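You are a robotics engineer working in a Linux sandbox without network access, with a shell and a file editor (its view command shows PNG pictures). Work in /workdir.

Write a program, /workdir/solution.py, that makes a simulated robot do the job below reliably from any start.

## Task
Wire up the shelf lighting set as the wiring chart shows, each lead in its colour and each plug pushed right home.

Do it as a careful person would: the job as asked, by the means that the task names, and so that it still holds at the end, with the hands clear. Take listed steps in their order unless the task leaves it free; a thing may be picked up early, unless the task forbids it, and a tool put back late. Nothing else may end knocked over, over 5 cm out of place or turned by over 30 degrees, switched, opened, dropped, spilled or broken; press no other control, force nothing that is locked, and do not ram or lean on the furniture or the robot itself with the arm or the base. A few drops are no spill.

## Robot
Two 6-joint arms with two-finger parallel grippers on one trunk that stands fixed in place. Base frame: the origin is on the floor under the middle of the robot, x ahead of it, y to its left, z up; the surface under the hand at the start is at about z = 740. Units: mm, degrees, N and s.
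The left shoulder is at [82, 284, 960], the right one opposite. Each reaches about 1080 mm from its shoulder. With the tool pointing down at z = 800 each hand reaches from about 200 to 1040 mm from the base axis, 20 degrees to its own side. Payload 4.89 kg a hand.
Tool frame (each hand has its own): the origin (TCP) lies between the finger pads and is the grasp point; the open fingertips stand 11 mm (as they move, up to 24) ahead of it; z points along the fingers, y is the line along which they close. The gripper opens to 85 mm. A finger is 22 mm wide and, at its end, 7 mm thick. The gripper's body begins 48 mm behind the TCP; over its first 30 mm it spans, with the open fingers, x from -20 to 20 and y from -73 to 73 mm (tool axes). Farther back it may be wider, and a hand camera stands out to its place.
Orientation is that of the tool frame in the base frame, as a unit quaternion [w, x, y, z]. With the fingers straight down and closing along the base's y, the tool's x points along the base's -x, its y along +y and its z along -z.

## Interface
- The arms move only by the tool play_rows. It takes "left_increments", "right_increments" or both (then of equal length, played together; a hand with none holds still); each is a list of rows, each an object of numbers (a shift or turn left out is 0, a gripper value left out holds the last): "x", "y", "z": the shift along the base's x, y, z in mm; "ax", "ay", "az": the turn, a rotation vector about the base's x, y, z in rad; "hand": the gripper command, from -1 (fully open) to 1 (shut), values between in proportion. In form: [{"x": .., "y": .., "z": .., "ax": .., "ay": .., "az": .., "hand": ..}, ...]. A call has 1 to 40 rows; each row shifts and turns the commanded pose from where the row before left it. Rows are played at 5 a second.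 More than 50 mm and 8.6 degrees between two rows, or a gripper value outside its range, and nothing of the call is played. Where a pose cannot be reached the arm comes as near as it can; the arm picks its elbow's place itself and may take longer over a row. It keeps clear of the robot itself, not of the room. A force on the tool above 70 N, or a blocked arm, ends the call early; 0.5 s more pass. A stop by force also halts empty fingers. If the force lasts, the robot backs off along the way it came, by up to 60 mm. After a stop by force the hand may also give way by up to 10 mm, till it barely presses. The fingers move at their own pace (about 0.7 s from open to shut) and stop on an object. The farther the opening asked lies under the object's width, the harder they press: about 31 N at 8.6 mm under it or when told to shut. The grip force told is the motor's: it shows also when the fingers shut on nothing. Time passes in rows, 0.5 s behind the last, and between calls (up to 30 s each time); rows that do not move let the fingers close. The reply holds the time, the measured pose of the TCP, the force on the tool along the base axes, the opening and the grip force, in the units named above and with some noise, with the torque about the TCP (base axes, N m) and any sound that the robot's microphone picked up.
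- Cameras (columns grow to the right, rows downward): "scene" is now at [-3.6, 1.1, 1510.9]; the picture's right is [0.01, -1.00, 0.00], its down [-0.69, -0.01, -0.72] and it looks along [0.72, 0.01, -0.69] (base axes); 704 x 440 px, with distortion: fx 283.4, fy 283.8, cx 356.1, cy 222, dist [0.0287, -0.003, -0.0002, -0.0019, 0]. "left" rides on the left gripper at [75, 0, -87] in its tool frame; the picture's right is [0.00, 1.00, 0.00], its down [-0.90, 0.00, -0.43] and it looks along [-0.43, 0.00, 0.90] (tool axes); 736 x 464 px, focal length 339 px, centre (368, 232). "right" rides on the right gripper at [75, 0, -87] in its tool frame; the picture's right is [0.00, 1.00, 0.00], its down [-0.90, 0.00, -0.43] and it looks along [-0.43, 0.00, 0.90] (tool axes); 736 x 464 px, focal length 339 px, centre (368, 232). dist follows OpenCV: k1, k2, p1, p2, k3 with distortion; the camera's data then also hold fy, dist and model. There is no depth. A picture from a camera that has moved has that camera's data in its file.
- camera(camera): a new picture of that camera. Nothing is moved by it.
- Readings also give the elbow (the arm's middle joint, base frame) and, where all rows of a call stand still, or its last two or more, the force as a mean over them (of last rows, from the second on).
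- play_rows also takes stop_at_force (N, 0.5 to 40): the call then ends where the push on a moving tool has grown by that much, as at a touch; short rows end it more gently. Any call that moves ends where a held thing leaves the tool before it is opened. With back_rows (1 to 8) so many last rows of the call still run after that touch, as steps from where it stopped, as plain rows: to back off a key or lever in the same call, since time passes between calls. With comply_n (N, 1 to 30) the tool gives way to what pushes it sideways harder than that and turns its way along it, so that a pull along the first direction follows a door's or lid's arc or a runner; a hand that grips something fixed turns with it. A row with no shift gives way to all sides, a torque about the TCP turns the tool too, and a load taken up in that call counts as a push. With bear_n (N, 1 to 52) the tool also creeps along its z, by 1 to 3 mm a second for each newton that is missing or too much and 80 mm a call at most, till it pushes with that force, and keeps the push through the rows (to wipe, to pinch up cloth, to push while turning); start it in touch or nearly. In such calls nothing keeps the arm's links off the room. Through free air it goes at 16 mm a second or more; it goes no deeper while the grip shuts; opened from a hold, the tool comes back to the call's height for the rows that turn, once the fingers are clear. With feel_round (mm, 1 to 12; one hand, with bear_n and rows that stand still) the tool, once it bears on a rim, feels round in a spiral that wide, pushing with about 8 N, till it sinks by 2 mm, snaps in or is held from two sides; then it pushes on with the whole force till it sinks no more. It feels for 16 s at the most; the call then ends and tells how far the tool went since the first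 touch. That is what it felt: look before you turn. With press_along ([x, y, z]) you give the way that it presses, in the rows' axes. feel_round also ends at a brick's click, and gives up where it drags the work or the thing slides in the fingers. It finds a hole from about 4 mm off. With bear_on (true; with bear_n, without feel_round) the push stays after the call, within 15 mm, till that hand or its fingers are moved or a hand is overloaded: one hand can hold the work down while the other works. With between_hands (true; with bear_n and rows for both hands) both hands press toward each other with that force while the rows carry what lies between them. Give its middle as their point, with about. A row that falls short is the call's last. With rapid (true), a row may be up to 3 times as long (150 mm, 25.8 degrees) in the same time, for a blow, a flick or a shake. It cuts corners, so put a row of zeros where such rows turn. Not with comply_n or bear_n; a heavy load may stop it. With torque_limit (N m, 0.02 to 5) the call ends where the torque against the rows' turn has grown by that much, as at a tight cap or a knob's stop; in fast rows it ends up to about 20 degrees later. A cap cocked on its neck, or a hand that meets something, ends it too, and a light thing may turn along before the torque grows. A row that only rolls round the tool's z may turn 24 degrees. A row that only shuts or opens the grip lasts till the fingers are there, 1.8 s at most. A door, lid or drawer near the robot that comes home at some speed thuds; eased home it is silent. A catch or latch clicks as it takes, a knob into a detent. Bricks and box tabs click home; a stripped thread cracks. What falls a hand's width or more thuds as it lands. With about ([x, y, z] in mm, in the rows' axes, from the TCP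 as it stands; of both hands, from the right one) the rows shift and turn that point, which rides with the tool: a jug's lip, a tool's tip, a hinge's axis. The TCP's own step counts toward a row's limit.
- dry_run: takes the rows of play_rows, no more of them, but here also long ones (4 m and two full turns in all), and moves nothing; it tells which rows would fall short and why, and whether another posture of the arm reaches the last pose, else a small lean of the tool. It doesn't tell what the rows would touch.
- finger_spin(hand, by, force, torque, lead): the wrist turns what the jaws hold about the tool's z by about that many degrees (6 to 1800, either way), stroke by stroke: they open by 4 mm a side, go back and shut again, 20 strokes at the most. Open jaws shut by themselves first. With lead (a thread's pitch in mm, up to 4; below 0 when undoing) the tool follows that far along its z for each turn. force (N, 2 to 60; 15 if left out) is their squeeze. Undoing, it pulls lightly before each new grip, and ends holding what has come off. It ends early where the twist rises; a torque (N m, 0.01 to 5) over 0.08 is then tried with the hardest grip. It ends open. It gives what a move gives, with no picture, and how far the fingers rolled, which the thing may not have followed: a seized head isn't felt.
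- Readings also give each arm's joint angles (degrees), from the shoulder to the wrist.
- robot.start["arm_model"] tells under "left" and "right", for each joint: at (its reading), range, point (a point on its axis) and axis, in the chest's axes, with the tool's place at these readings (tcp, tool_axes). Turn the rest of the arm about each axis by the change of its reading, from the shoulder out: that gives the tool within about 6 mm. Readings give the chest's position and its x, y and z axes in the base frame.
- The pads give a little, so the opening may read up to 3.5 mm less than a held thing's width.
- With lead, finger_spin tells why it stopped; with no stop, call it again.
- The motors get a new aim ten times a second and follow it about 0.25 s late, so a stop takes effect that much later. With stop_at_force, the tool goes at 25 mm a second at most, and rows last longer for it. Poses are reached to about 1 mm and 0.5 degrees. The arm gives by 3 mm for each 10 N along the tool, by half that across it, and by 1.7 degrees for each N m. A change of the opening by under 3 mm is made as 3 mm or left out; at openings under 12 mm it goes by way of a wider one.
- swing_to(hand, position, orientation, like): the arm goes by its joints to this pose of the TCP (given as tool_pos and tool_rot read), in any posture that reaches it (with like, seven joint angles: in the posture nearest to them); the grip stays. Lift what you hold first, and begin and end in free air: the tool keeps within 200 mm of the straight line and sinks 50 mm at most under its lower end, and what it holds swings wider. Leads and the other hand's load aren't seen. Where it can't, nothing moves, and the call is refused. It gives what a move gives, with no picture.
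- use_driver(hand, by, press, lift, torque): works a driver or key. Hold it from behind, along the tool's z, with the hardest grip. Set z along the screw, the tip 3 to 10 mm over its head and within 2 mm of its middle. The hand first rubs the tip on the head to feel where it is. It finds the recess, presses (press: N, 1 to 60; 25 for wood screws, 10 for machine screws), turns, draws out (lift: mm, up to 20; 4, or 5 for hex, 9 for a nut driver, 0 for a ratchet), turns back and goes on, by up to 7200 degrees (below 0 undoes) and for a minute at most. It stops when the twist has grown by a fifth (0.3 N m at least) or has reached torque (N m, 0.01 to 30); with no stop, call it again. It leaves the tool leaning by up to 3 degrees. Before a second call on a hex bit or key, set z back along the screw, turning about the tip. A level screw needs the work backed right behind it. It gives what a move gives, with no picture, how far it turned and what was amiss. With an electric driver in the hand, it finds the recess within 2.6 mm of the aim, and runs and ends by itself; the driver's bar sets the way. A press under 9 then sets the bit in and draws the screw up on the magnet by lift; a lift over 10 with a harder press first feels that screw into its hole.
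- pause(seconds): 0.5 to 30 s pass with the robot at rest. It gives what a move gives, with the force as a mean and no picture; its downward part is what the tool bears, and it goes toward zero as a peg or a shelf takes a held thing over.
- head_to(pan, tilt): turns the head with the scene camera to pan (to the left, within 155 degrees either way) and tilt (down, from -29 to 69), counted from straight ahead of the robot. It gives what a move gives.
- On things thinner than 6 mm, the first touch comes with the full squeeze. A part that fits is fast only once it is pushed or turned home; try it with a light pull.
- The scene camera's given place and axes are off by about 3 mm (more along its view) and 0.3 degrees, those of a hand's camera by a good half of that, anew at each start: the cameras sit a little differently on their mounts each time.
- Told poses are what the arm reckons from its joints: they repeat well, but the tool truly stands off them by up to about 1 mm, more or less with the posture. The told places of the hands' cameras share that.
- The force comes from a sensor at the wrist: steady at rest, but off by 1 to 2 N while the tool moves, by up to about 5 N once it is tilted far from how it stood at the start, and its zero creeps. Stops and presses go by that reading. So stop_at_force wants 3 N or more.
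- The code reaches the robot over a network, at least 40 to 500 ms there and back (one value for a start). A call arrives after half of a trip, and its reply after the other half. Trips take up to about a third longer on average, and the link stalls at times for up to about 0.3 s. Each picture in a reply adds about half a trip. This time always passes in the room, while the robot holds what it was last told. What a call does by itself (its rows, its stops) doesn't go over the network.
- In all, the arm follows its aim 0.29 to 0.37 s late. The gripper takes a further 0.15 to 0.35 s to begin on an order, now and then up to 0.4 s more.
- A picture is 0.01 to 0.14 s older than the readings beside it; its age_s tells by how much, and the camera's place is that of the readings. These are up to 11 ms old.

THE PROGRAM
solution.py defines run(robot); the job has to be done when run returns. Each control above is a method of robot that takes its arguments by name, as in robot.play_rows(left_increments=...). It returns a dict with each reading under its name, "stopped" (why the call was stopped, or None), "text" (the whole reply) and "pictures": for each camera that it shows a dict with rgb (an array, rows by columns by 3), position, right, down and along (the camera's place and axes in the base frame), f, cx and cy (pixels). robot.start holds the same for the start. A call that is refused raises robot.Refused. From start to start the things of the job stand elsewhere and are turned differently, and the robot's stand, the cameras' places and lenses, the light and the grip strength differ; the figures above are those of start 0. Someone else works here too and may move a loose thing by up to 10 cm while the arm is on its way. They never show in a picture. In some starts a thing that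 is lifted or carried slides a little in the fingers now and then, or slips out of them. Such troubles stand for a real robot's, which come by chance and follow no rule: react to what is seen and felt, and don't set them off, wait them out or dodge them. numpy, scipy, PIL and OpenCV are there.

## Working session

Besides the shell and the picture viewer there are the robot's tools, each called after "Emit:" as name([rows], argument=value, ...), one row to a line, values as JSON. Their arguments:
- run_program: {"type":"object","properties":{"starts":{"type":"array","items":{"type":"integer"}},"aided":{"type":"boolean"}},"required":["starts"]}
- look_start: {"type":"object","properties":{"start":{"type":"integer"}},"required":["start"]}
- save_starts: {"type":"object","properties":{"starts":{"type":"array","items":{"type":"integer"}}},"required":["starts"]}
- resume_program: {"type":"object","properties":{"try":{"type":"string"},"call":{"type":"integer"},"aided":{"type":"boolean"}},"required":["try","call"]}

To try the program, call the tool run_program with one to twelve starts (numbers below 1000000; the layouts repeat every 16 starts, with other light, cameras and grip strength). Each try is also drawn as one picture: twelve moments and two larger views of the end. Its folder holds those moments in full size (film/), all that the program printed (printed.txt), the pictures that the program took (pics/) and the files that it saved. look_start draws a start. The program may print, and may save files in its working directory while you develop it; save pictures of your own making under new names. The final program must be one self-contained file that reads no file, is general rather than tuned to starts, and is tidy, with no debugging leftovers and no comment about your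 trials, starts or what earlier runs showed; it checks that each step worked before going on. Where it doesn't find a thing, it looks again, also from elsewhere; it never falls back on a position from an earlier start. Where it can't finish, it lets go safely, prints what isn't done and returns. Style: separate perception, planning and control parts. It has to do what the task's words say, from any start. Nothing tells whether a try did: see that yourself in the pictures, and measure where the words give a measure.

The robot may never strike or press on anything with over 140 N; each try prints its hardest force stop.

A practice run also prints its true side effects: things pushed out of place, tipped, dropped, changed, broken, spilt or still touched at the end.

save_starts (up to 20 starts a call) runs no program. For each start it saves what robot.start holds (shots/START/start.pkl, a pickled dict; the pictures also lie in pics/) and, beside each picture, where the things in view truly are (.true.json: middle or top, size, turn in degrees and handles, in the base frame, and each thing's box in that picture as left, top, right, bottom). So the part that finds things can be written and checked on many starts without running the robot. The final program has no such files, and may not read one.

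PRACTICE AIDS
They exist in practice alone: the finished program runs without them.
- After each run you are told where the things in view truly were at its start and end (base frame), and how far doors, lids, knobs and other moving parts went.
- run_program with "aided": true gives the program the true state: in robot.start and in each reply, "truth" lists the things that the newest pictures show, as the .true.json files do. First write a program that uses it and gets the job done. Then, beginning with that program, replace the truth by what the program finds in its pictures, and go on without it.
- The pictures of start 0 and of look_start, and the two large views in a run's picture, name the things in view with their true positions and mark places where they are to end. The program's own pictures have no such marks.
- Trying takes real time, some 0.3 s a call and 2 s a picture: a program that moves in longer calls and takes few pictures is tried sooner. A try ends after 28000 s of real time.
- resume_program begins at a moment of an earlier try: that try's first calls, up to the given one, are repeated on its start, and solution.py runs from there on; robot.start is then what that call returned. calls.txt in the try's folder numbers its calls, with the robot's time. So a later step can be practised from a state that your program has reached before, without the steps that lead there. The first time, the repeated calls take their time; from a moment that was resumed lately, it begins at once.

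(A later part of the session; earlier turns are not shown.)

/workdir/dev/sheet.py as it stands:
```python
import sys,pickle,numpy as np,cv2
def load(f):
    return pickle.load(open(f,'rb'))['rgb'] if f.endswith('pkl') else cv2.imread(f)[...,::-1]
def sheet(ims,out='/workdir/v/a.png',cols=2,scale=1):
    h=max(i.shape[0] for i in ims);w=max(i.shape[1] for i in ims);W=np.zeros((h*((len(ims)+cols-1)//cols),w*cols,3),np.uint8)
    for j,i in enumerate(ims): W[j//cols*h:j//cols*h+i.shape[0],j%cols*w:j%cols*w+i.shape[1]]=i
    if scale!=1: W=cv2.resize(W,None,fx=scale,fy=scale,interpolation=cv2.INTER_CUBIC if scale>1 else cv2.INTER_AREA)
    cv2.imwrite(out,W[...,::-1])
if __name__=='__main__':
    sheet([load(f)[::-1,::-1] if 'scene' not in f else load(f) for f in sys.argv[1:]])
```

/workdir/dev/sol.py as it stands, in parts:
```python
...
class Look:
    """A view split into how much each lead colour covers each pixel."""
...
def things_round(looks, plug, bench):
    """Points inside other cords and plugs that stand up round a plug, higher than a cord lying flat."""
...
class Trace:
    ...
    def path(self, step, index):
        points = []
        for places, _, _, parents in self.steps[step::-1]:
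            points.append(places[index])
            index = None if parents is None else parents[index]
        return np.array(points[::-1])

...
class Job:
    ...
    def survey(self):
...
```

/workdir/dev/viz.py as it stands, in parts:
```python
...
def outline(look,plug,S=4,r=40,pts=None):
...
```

```bash
cd /workdir/runs; head -52 010_start7/log.txt | cut -c1-170; for s in 7 8 0 13; do echo == $s; grep -E "STEP|MISHAP|seated \[\(|stopped" 010_start$s/log.txt | cut -c1-130; done
```

```text
[24] seated [] 
[24] survey [('r', 1, 98), ('y', 2, 28), ('b', 2, 28), ('w', 2, 26), ('w', 2, 24), ('w', 2, 24), ('w', 2, 26)] #001
[24] STEP white[ 801.2 -380.4  746.5] h-90 p0 r0 light B 
[31] inspect white[ 800.9 -381.2  746.3] h-88 p0 r5 quality 0.88 #002
[31] grasp right 13 open 22.6 cost 0.0 z 767.6 
[34] pregrasp [ 0.2 -0.1  0. ] quality 0.95 #003
[37] gripped 12.9 35.1 [-0.3  0.  -0.2] 
[38] held #004
[39] carried [ 802.6 -303.2  819.1] [1.  0.  0.6] 12.9 None 
[40] held #005
[41] carried [ 851.4 -303.8  784.8] [0.6 0.3 0.1] 12.9 None 
[45] socket [ 0.  -0.6 -0.9] #006
[49] push 0 0 depth 3.8 [0.1 0.7 0. ] None 
[50]  home depth 3.8 [-6.2  0.3  1.3] None 
[51]  home depth 3.8 [-9.8 -0.1  2.1] None 
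[52]  home depth 4.3 [-14.5  -0.4   3.4] None 
[53]  home depth 8.1 [-8.  -0.3  1.5] snap 
[54]  home depth 8.4 [-10.3  -0.2   1.9] None 
[55]  home depth 8.5 [-16.4  -1.2   3.3] None 
[56]  home depth 8.3 [-20.   -0.8   3.6] None 
[57]  home depth 8.2 [-26.6  -1.4   4.9] None 
[58]  home depth 8.3 [-29.9  -1.5   5.3] None 
[60]  eased depth 8.3 [-6.6 -0.3  1.9] #007
[71] seated [] 
[71] survey [('r', 1, 99), ('y', 2, 28), ('b', 2, 26), ('w', 2, 27), ('w', 2, 28), ('w', 2, 27), ('w', 2, 27)] #008
[71] STEP white[765.2 109.6 746.5] h90 p0 r0 channel 4 
[78] inspect white[765.6 109.7 746.2] h92 p-0 r-2 quality 0.73 #009
[78] grasp left 30 open 22.2 cost 0.0 z 768.0 
[82] pregrasp [ 0.5  0.2 -0. ] quality 1.00 #010
[84] gripped 12.9 34.6 [-0.4  0.3  0.1] 
[85] held #011
[86] carried [ 796.7 -154.4  820.1] [ 1.2 -0.1  0.4] 12.9 None 
[87] held #012
[88] carried [ 846.4 -153.   785.9] [1.2 0.  0.4] 12.9 None 
[91] socket None #013
[95] push 0 0 depth 7.0 [ 8.3 -1.9 -0.6] snap 
[96]  home depth 7.1 [ 4.8 -3.3  0.2] None 
[97]  home depth 7.1 [-1.6 -1.8  0.6] None 
[98]  home depth 7.1 [-4.3 -1.   0.3] None 
[99]  home depth 7.4 [-7.   0.2  0.3] snap 
[100]  home depth 9.0 [-7.  -0.1  0.8] None 
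[101]  home depth 9.0 [-14.5   2.3   1.9] None 
[102]  home depth 9.0 [-17.9   3.3   2.3] None 
[103]  home depth 9.0 [-21.    4.6   2.7] None 
[104]  home depth 8.9 [-28.7   7.4   4.6] None 
[105]  home depth 8.9 [-31.8   8.4   4.5] None 
[107]  eased depth 9.0 [-7.7 -0.1  0.9] #014
[118] seated [] 
[118] survey [('r', 1, 99), ('y', 2, 28), ('b', 2, 27), ('w', 2, 28), ('w', 2, 25), ('w', 2, 25), ('w', 2, 28)] #015
[118] STEP white[ 747.2 -326.4  746.5] h-85 p0 r0 light D 
[125] inspect white[ 745.9 -325.7  747.5] h-85 p1 r4 quality 0.80 #016
[125] grasp right 13 open 22.6 cost 3.0 z 768.6 
== 7
[24] STEP white[ 801.2 -380.4  746.5] h-90 p0 r0 light B 
[71] STEP white[765.2 109.6 746.5] h90 p0 r0 channel 4 
[118] STEP white[ 747.2 -326.4  746.5] h-85 p0 r0 light D 
[168] STEP white[812.2  15.6 746.5] h80 p0 r0 channel 3 
[175] MISHAP no room 
[184] STEP white[812.2  14.6 746.5] h80 p0 r0 channel 3 
[191] MISHAP no room 
[200] STEP white[ 737.2 -478.4  746.5] h-90 p0 r0 light A 
[246] seated [('light A', False)] 
[246] STEP white[722.2  45.6 746.5] h95 p0 r0 channel 2 
[291] seated [('light A', False)] 
[291] STEP white[ 640.2 -364.4  746.5] h-90 p0 r0 light C 
[333] seated [('light A', False)] 
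[333] STEP white[640.2   9.6 746.5] h90 p0 r0 channel 1 
[379] seated [('light A', False)] 
[379] STEP blue[799.2 194.6 746.5] h92 p0 r0 the other blue socket 
[427] seated [('light A', False)] 
[427] STEP blue[ 844.2 -282.4  746.5] h-78 p0 r0 the controller's blue socket 
[469] seated [('light A', False)] 
[469] STEP yellow[716.2 349.6 746.5] h92 p0 r0 the other yellow socket 
[512] STEP yellow[ 741.2 -173.4  746.5] h-88 p0 r0 the controller's yellow socket 
[519] MISHAP no room 
[528] seated [('light A', False)] 
[528] STEP yellow[ 741.2 -174.4  746.5] h-88 p0 r0 the controller's yellow socket 
[535] MISHAP no room 
[544] seated [('light A', False)] 
[544] STEP yellow[ 741.2 -173.4  746.5] h-88 p0 r0 the controller's yellow socket 
[551] MISHAP no room 
[560] seated [('light A', False)] 
[560] STEP white[812.2  11.6 746.5] h80 p0 r0 channel 3 
[567] MISHAP no room 
[576] seated [('light A', False)] 
== 8
[24] STEP white[ 825.4 -222.3  746.5] h-95 p0 r0 light B 
[70] STEP white[863.4 232.7 746.5] h70 p0 r0 channel 4 
[87] STEP white[835.4 233.7 746.5] h72 p0 r0 channel 4 
[134] STEP white[ 758.4 -352.3  746.5] h-90 p0 r0 light D 
[178] STEP white[770.4 113.7 746.5] h88 p0 r0 channel 3 
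[185] MISHAP no room 
[194] STEP white[770.4 112.7 746.5] h88 p0 r0 channel 3 
[201] MISHAP no room 
[210] STEP white[ 722.4 -311.3  746.5] h-85 p0 r0 light A 
[256] seated [('light A', False)] 
[256] STEP white[712.4 204.7 746.5] h90 p0 r0 channel 2 
[301] seated [('light A', False)] 
[301] STEP white[ 665.4 -245.3  746.5] h-88 p0 r0 light C 
[347] seated [('light A', False)] 
[347] STEP white[639.4 111.7 746.5] h90 p0 r0 channel 1 
[389] seated [('light A', False)] 
[389] STEP blue[809.4 355.7 746.5] h78 p0 r0 the other blue socket 
[436] seated [('light A', False)] 
[436] STEP blue[ 701.4 -127.3  746.5] h-75 p0 r0 the controller's blue socket 
[443] MISHAP no room 
[452] seated [('light A', False)] 
[452] STEP blue[ 701.4 -127.3  746.5] h-75 p0 r0 the controller's blue socket 
[459] MISHAP no room 
[468] seated [('light A', False)] 
[468] STEP yellow[753.4 345.7 746.5] h85 p0 r0 the other yellow socket 
[475] MISHAP no room 
[484] seated [('light A', False)] 
[484] STEP yellow[ 750.4 -162.3  746.5] h-95 p0 r0 the controller's yellow socket 
[491] MISHAP the plug isn't where it was seen 
[500] seated [('light A', False)] 
== 0
[24] STEP white[ 802.7 -244.   746.5] h-100 p0 r0 light B 
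[31] MISHAP no room 
[40] STEP white[ 742.7 -375.   746.5] h-102 p0 r0 light B 
[86] STEP white[873.7 111.  746.5] h65 p0 r0 channel 4 
[103] STEP white[843.7 115.  746.5] h68 p0 r0 channel 4 
[110] MISHAP no room 
[119] STEP white[843.7 116.  746.5] h68 p0 r0 channel 4 
[126] MISHAP no room 
[135] STEP white[ 680.7 -241.   746.5] h-95 p0 r0 light D 
[180] STEP white[693.7  83.  746.5] h88 p0 r0 channel 3 
[228] STEP white[ 623.7 -205.   746.5] h-92 p0 r0 light A 
[270] seated [('light A', False)] 
[270] STEP white[636.7 277.  746.5] h92 p0 r0 channel 2 
[320] seated [('light A', False)] 
[320] STEP white[884.7 266.  746.5] h72 p0 r0 channel 1 
[334] seated [('light A', False)] 
[334] STEP white[843.7 272.  746.5] h85 p0 r0 channel 1 
[341] MISHAP no room 
[350] STEP blue[769.7 311.  746.5] h88 p0 r0 the other blue socket 
[394] seated [('light A', False)] 
[394] STEP blue[ 754.7 -181.   746.5] h-85 p0 r0 the controller's blue socket 
[440] STEP white[852.7 115.  746.5] h50 p0 r0 channel 4 
[455] seated [('light A', False)] 
[455] STEP yellow[834.7 300.  746.5] h85 p0 r0 the other yellow socket 
[462] MISHAP no room 
[471] seated [('light A', False)] 
[471] STEP yellow[ 881.7 -216.   746.5] h-85 p0 r0 the controller's yellow socket 
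[488] seated [('light A', False)] 
[488] STEP yellow[ 881.7 -213.   746.5] h-88 p0 r0 the controller's yellow socket 
[505] seated [('light A', False)] 
[505] STEP yellow[ 884.7 -214.   746.5] h-88 p0 r0 the controller's yellow socket 
[522] seated [('light A', False)] 
[522] STEP white[839.7 117.  746.5] h50 p0 r0 channel 4 
[529] MISHAP no room 
[538] seated [('light A', False)] 
== 13
[24] STEP white[ 888.1 -184.3  746.5] h-82 p0 r0 light B 
[39] STEP white[ 877.1 -185.3  746.5] h-85 p0 r0 light B 
[56] STEP white[ 835.1 -185.3  746.5] h-90 p0 r0 light B 
[99] STEP white[821.1 327.7 746.5] h90 p0 r0 channel 4 
[147] STEP white[792.1  11.7 746.5] h-102 p0 r0 light D 
[154] MISHAP no room 
[163] STEP white[ 770.1 -108.3  746.5] h-90 p0 r0 light D 
[208] STEP white[763.1 300.7 746.5] h80 p0 r0 channel 3 
[254] STEP white[770.1  13.7 746.5] h-100 p0 r0 light A 
[261] MISHAP no room 
[270] STEP white[668.1 -41.3 746.5] h-88 p0 r0 light A 
[320] seated [('light A', False)] 
[320] STEP white[642.1 434.7 746.5] h90 p0 r0 channel 2 
[370] seated [('light A', False)] 
[370] STEP white[822.1 530.7 746.5] h90 p0 r0 channel 1 
[413] STEP white[763.1  14.7 746.5] h-102 p0 r0 light C 
[420] MISHAP no room 
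[429] STEP white[763.1  14.7 746.5] h-102 p0 r0 light C 
[436] MISHAP no room 
[445] STEP blue[864.1 496.7 746.5] h92 p0 r0 the other blue socket 
[460] seated [('light A', False)] 
[460] STEP blue[836.1 495.7 746.5] h95 p0 r0 the other blue socket 
[508] seated [('light A', False)] 
[508] STEP blue[882.1  23.7 746.5] h-85 p0 r0 the controller's blue socket 
[522] seated [('light A', False)] 
[522] STEP blue[870.1  24.7 746.5] h-90 p0 r0 the controller's blue socket 
[538] seated [('light A', False)] 
[538] STEP blue[858.1  24.7 746.5] h-92 p0 r0 the controller's blue socket 
[553] seated [('light A', False)] 
[553] STEP blue[836.1  24.7 746.5] h-98 p0 r0 the controller's blue socket 
[553] MISHAP out of reach 
[562] seated [('light A', False)] 
[562] STEP blue[835.1  23.7 746.5] h-98 p0 r0 the controller's blue socket 
[604] STEP white[762.1  13.7 746.5] h-100 p0 r0 light C 
[611] MISHAP no room 
[620] seated [('light A', False)] 
```

```bash
cd /workdir/dev; cat > sv.py <<'E'
import sys,glob,cv2,os
from sheet import sheet
if os.path.exists('/workdir/v/a.png'): os.remove('/workdir/v/a.png')
ims=[]
for a in sys.argv[1:]:
    run,_,sel=a.partition(':');F=sorted(glob.glob(f'/workdir/runs/{run.replace("_","_start")}/*survey.jpg'))
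    if sel:
        idx=[]
        for s in sel.split(','):
            idx+=[i for i,f in enumerate(F) if os.path.basename(f).startswith(s[1:].zfill(3))] if s[0]=='#' else [int(s)]
        F=[F[i] for i in idx]
    for f in F:
        im=cv2.imread(f)[...,::-1].copy();cv2.putText(im,run+' #'+os.path.basename(f)[:3],(5,325),0,.7,(255,255,0),2);ims.append(im)
sheet(ims,cols=1 if len(ims)<=3 else 2,scale=1 if len(ims)<=3 else .72)
E
python sv.py 010_7:1,2,3,4,5,6,7,8,9,10,11,-1
```

```text
(no output)
```

View /workdir/v/a.png

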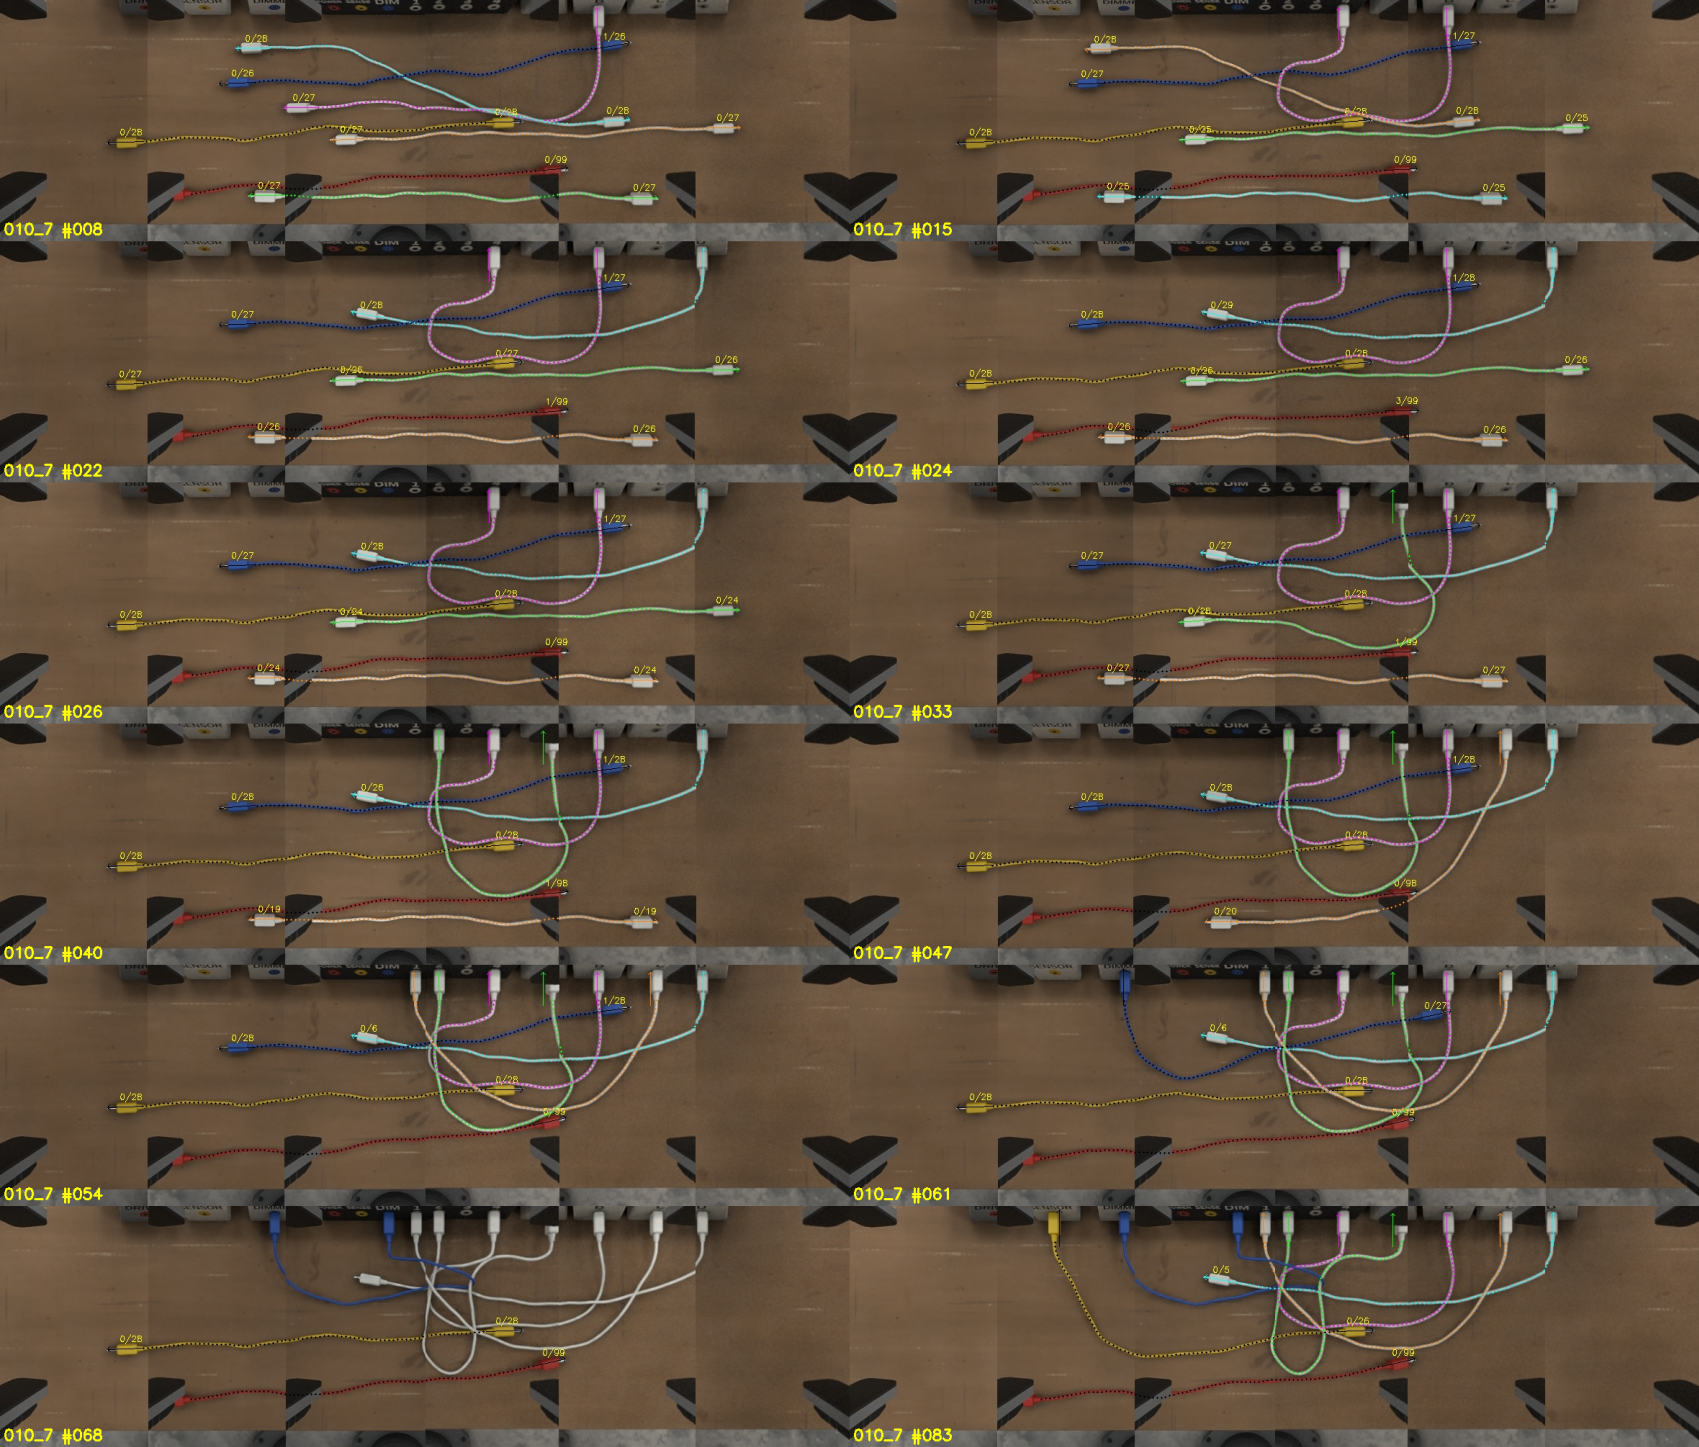

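```bash
cd /workdir/dev; cat > cv.py <<'E'
import sys,glob,cv2,os,pickle,numpy as np,sol,viz
from sheet import sheet
def ld(run,k):
    d=pickle.load(open(glob.glob(f'/workdir/runs/{run.replace("_","_start")}/{int(k):03d}_*.pkl')[0],'rb'))
    for v in d['views']: v.rgb=cv2.imdecode(v.rgb,1)
    return d
def job(run): return pickle.load(open(sorted(glob.glob(f'/workdir/runs/{run.replace("_","_start")}/*survey.pkl'))[0],'rb'))['job']
if __name__=='__main__':
    if os.path.exists('/workdir/v/a.png'): os.remove('/workdir/v/a.png')
    ims=[]
    for a in sys.argv[1:]:
        run,_,sel=a.partition(':');b=job(run)['bench']
        for k in sel.split(','):
            d=ld(run,k);L=[sol.Look(v,b) for v in d['views']]
            pts=sol.things_round(L,d['plug'],b) if len(L)>1 else None
            for l in L:
                im=viz.outline(l,d['plug'],S=2.3,pts=pts);cv2.putText(im,run+' #'+k,(3,14),0,.5,(255,255,0),1);ims.append(im)
    sheet(ims,cols=min(6,len(ims)))
E
cd ../runs; for s in 7 8 0 13; do echo -n "$s: "; grep -B2 -E "MISHAP (no room|the plug)" 010_start$s/log.txt | grep -o "#[0-9]*" | tr '\n' ' '; echo; done
```

```text
7: #023 #025 #076 #078 #080 #082 
8: #024 #026 #063 #065 #067 #069 
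0: #002 #012 #014 #045 #062 #067 
13: #018 #034 #057 #059 #080 
```

```bash
cd /workdir/dev; python cv.py 010_7:23,76 010_8:24,63,67,69 010_0:2,12,45,62 010_13:18,34
```

```text
(no output)
```

View /workdir/v/a.png

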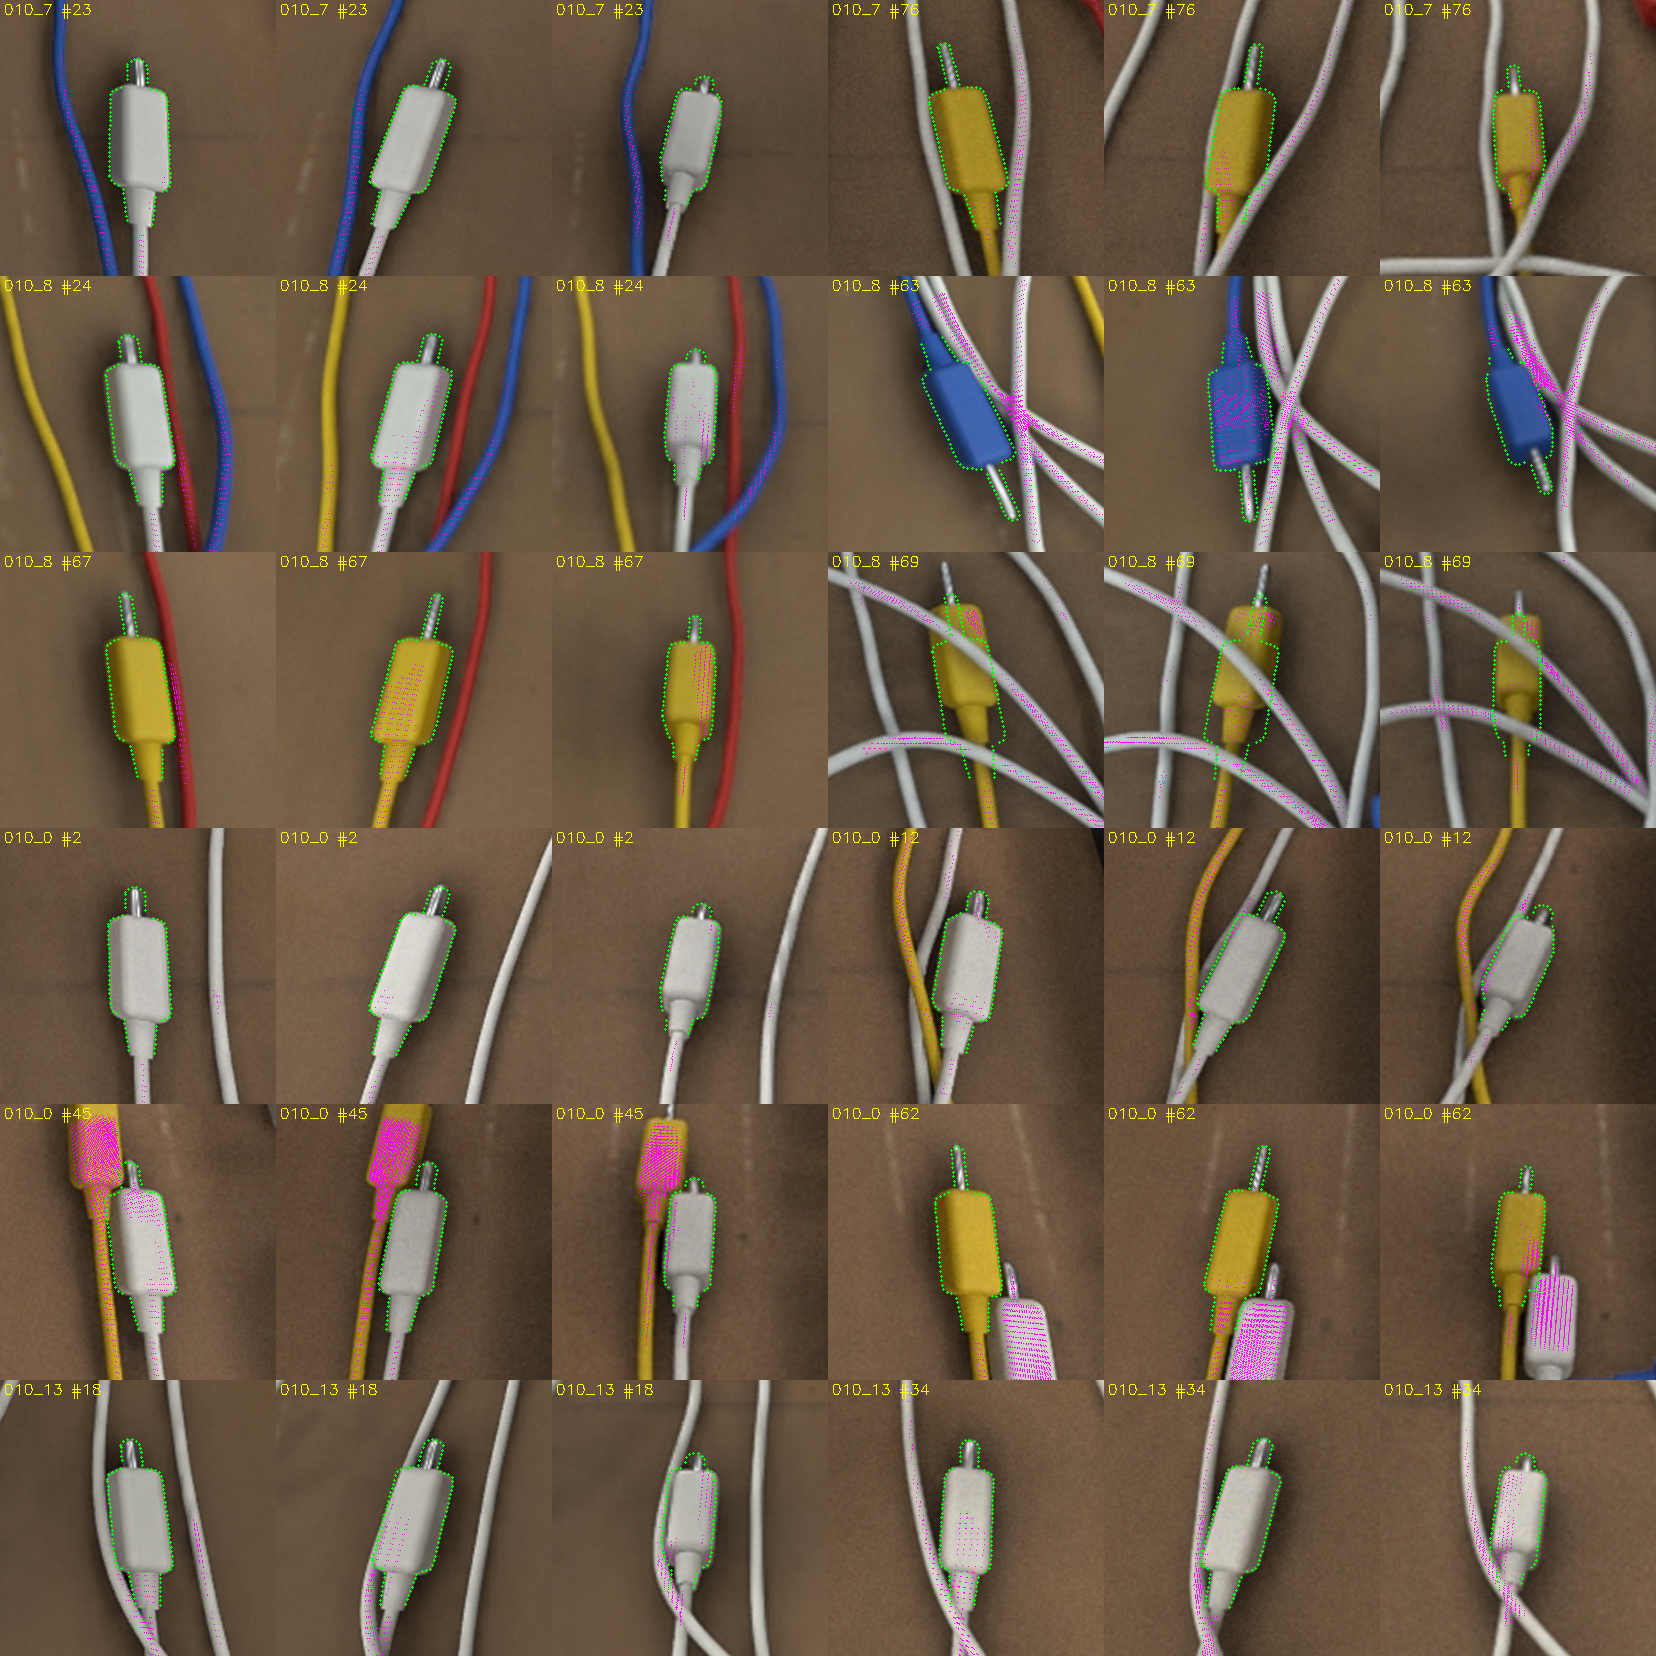

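```bash
cd /workdir/runs; for s in 7 8 0 13; do echo == $s; awk '/STEP/{c=$3;sub(/\[.*/,"",c)} /\] grasp/{g=$3" "$4} /pregrasp/{q=$0;sub(/.*pregrasp/,"",q)} /gripped/{w=$3" "$4} /\] socket/{so=$0;sub(/.*socket/,"",so);p=""} /\] push/{p=p" P"$3","$4":"$6} /home/{d=$4; if($0~/snap/)p=p" snap@"$4} /eased/{print c,g,w,q,so,p,"end",d}' 010_start$s/log.txt; done
cd /workdir/dev; cat > t11.py <<'E'
from cv import *
ims=[]
for run in ('010_7','010_8','010_0','010_13'):
    b=job(run)['bench'];F=sorted(glob.glob(f'/workdir/runs/{run.replace("_","_start")}/*_socket.pkl'))
    for f in (F[1],F[-1]):
        k=int(os.path.basename(f)[:3])
        for j in (k-2,k-1,k):
            d=ld(run,j);l=sol.Look(d['views'][0],b);ims.append(viz.outline(l,d['plug'],S=2.3,r=28))
sheet(ims,cols=6)
E
rm -f ../v/a.png; python t11.py
```

```text
== 7
white right 13 12.9 35.1  [ 0.2 -0.1  0. ] quality 0.95 #003  [ 0.  -0.6 -0.9] #006  P0,0:3.8 snap@8.1 end 8.3
white left 30 12.9 34.6  [ 0.5  0.2 -0. ] quality 1.00 #010  None #013  P0,0:7.0 snap@7.4 end 8.9
white right 13 13.3 35.0  [-1.1 -0.5 -0.1] quality 0.93 #017  [ 0.  -0.4 -0.5] #020  P0,0:-2.8 P0,2.5:4.4 snap@6.6 end 6.7
white right 13 13.3 35.4  [-0.1 -0.3  0. ] quality 0.95 #028  [ 0.  -0.9 -0.6] #031  P0,0:6.2 snap@7.7 end 7.9
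white right 13 13.3 35.2  [0.7 0.5 0.1] quality 0.96 #035  [ 0.  -0.5 -0.7] #038  P0,0:7.0 snap@8.3 end 9.2
white right 13 13.3 34.9  [-0.3 -0.3 -0. ] quality 0.97 #042  [-0.   0.  -0.4] #045  P0,0:5.6 snap@6.4 end 7.9
white right 13 12.9 35.3  [-0.7 -0.2 -0. ] quality 0.97 #049  [ 0.  -0.7  0. ] #052  P0,0:5.0 snap@7.4 end 7.8
blue left 13 13.3 35.1  [-0.3 -0.1 -0. ] quality 1.00 #056  [ 0.  -0.1 -0.4] #059  P0,0:11.9 end 13.3
blue right 13 13.3 34.8  [-0.4  0.1  0. ] quality 1.00 #063  [ 0.  -0.5  0.1] #066  P0,0:9.0 snap@13.1 end 13.2
yellow left 13 13.3 34.9  [-0.5 -0.1  0. ] quality 0.98 #070  [-0.   0.5 -0.3] #073  P0,0:10.9 snap@13.1 end 13.2
== 8
white right 13 13.1 38.5  [0.1 0.2 0. ] quality 0.98 #003  [ 0.   0.5 -0.5] #006  P0,0:6.6 end 7.9
white left 13 13.1 38.7  [-0.3 -0.   0. ] quality 0.98 #011  [-0.  -1.2 -0. ] #014  P0,0:6.0 snap@7.4 end 7.8
white right 13 12.8 38.9  [-0.2  0.1  0. ] quality 0.95 #018  [ 0.   0.3 -0.7] #021  P0,0:7.0 end 8.4
white right 13 13.1 38.8  [0.1 0.1 0.1] quality 0.95 #029  [ 0.   0.6 -1. ] #032  P0,0:6.5 snap@8.2 end 8.7
white left 13 13.1 39.0  [-0.1  0.2  0. ] quality 0.93 #036  [-0.  -1.5 -0.3] #039  P0,0:3.7 snap@7.2 end 7.2
white right 13 12.8 38.8  [0.1 0.3 0. ] quality 0.93 #043  [ 0.   0.8 -1. ] #046  P0,0:4.3 snap@8.0 end 8.6
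white left 13 13.1 38.4  [-0.2 -0.1 -0. ] quality 0.93 #050  [-0. -0.  0.] #053  P0,0:3.7 snap@7.0 end 8.0
blue left 13 12.8 39.0  [ 0.4 -0.1  0.1] quality 1.00 #057  [-0.  -0.1 -0.6] #060  P0,0:11.6 snap@11.8 end 13.3
== 0
white right 13 13.3 30.7  [-0.1 -0.8 -0.1] quality 0.95 #005  [-0.  -0.6 -0.6] #008  P0,0:3.5 snap@8.2 end 8.3
white right 13 12.9 30.7  [ 0.6 -0.5  0. ] quality 0.98 #017  [-0.  -0.3 -0.5] #020  P0,0:5.7 snap@8.3 end 9.2
white left 13 13.3 31.2  [-0.5  0.2 -0.1] quality 0.97 #024  [-0.  -1.8 -0.9] #027  P0,0:-1.7 P0,2.5:6.8 end 8.0
white right 13 13.3 31.1  [-0.  -0.5 -0.1] quality 0.97 #031  [-0.  -0.7 -0.6] #034  P0,0:6.0 end 7.9
white left 13 12.9 30.8  [-0.3  0.   0. ] quality 0.95 #038  [-0.  -2.1  0. ] #041  P0,0:3.6 snap@7.3 end 7.8
blue left 13 13.3 30.9  [-0.   0.2  0.1] quality 0.95 #048  [ 0.   0.4 -0.4] #051  P0,0:12.2 end 14.2
blue right 19 12.9 31.0  [ 0.1 -0.8  0. ] quality 0.91 #055  [ 0.   1.3 -0.4] #058  P0,0:11.6 end 13.5
== 13
white right 13 13.3 26.8  [-0.4  0.1 -0. ] quality 0.95 #005  [ 0.   0.3 -0.7] #008  P0,0:5.0 snap@7.7 end 9.6
white left 13 13.7 27.0  [-0.6 -0.5  0.1] quality 0.86 #012  [-0.  -0.1  0.2] #015  P0,0:2.1 P0,2.5:5.3 end 8.0
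white right 13 13.3 26.9  [0.  0.1 0. ] quality 0.97 #021  [-0.  -0.1 -0.7] #024  P0,0:7.8 end 10.4
white left 13 13.3 26.7  [-0.  -0.5  0. ] quality 0.97 #028  [0.  0.3 0.2] #031  P0,0:6.2 snap@7.0 end 10.0
white left 13 12.9 27.0  [0.1 0.1 0. ] quality 0.93 #037  [0.  0.3 0.3] #040  P0,0:7.1 end 9.5
white left 13 12.9 26.8  [-0.5 -0.1 -0. ] quality 0.95 #044  [-0.  -0.6 -0. ] #047  P0,0:3.2 P0,2.5:4.9 snap@7.4 end 8.2
white left 13 13.3 26.9  [-0.5  0.   0. ] quality 0.97 #051  [-0.  -0.5  0.3] #054  P0,0:3.7 snap@6.6 end 8.5
blue left 13 13.3 26.4  [ 0.1 -0.4  0. ] quality 0.98 #063  [-0.  -0.  -0.6] #066  P0,0:10.3 snap@12.2 end 13.2
blue left 13 13.3 26.7  [0.3 0.8 0. ] quality 0.95 #074  [-0.  -0.7 -0.1] #077  P0,0:10.9 snap@13.0 end 13.7
```

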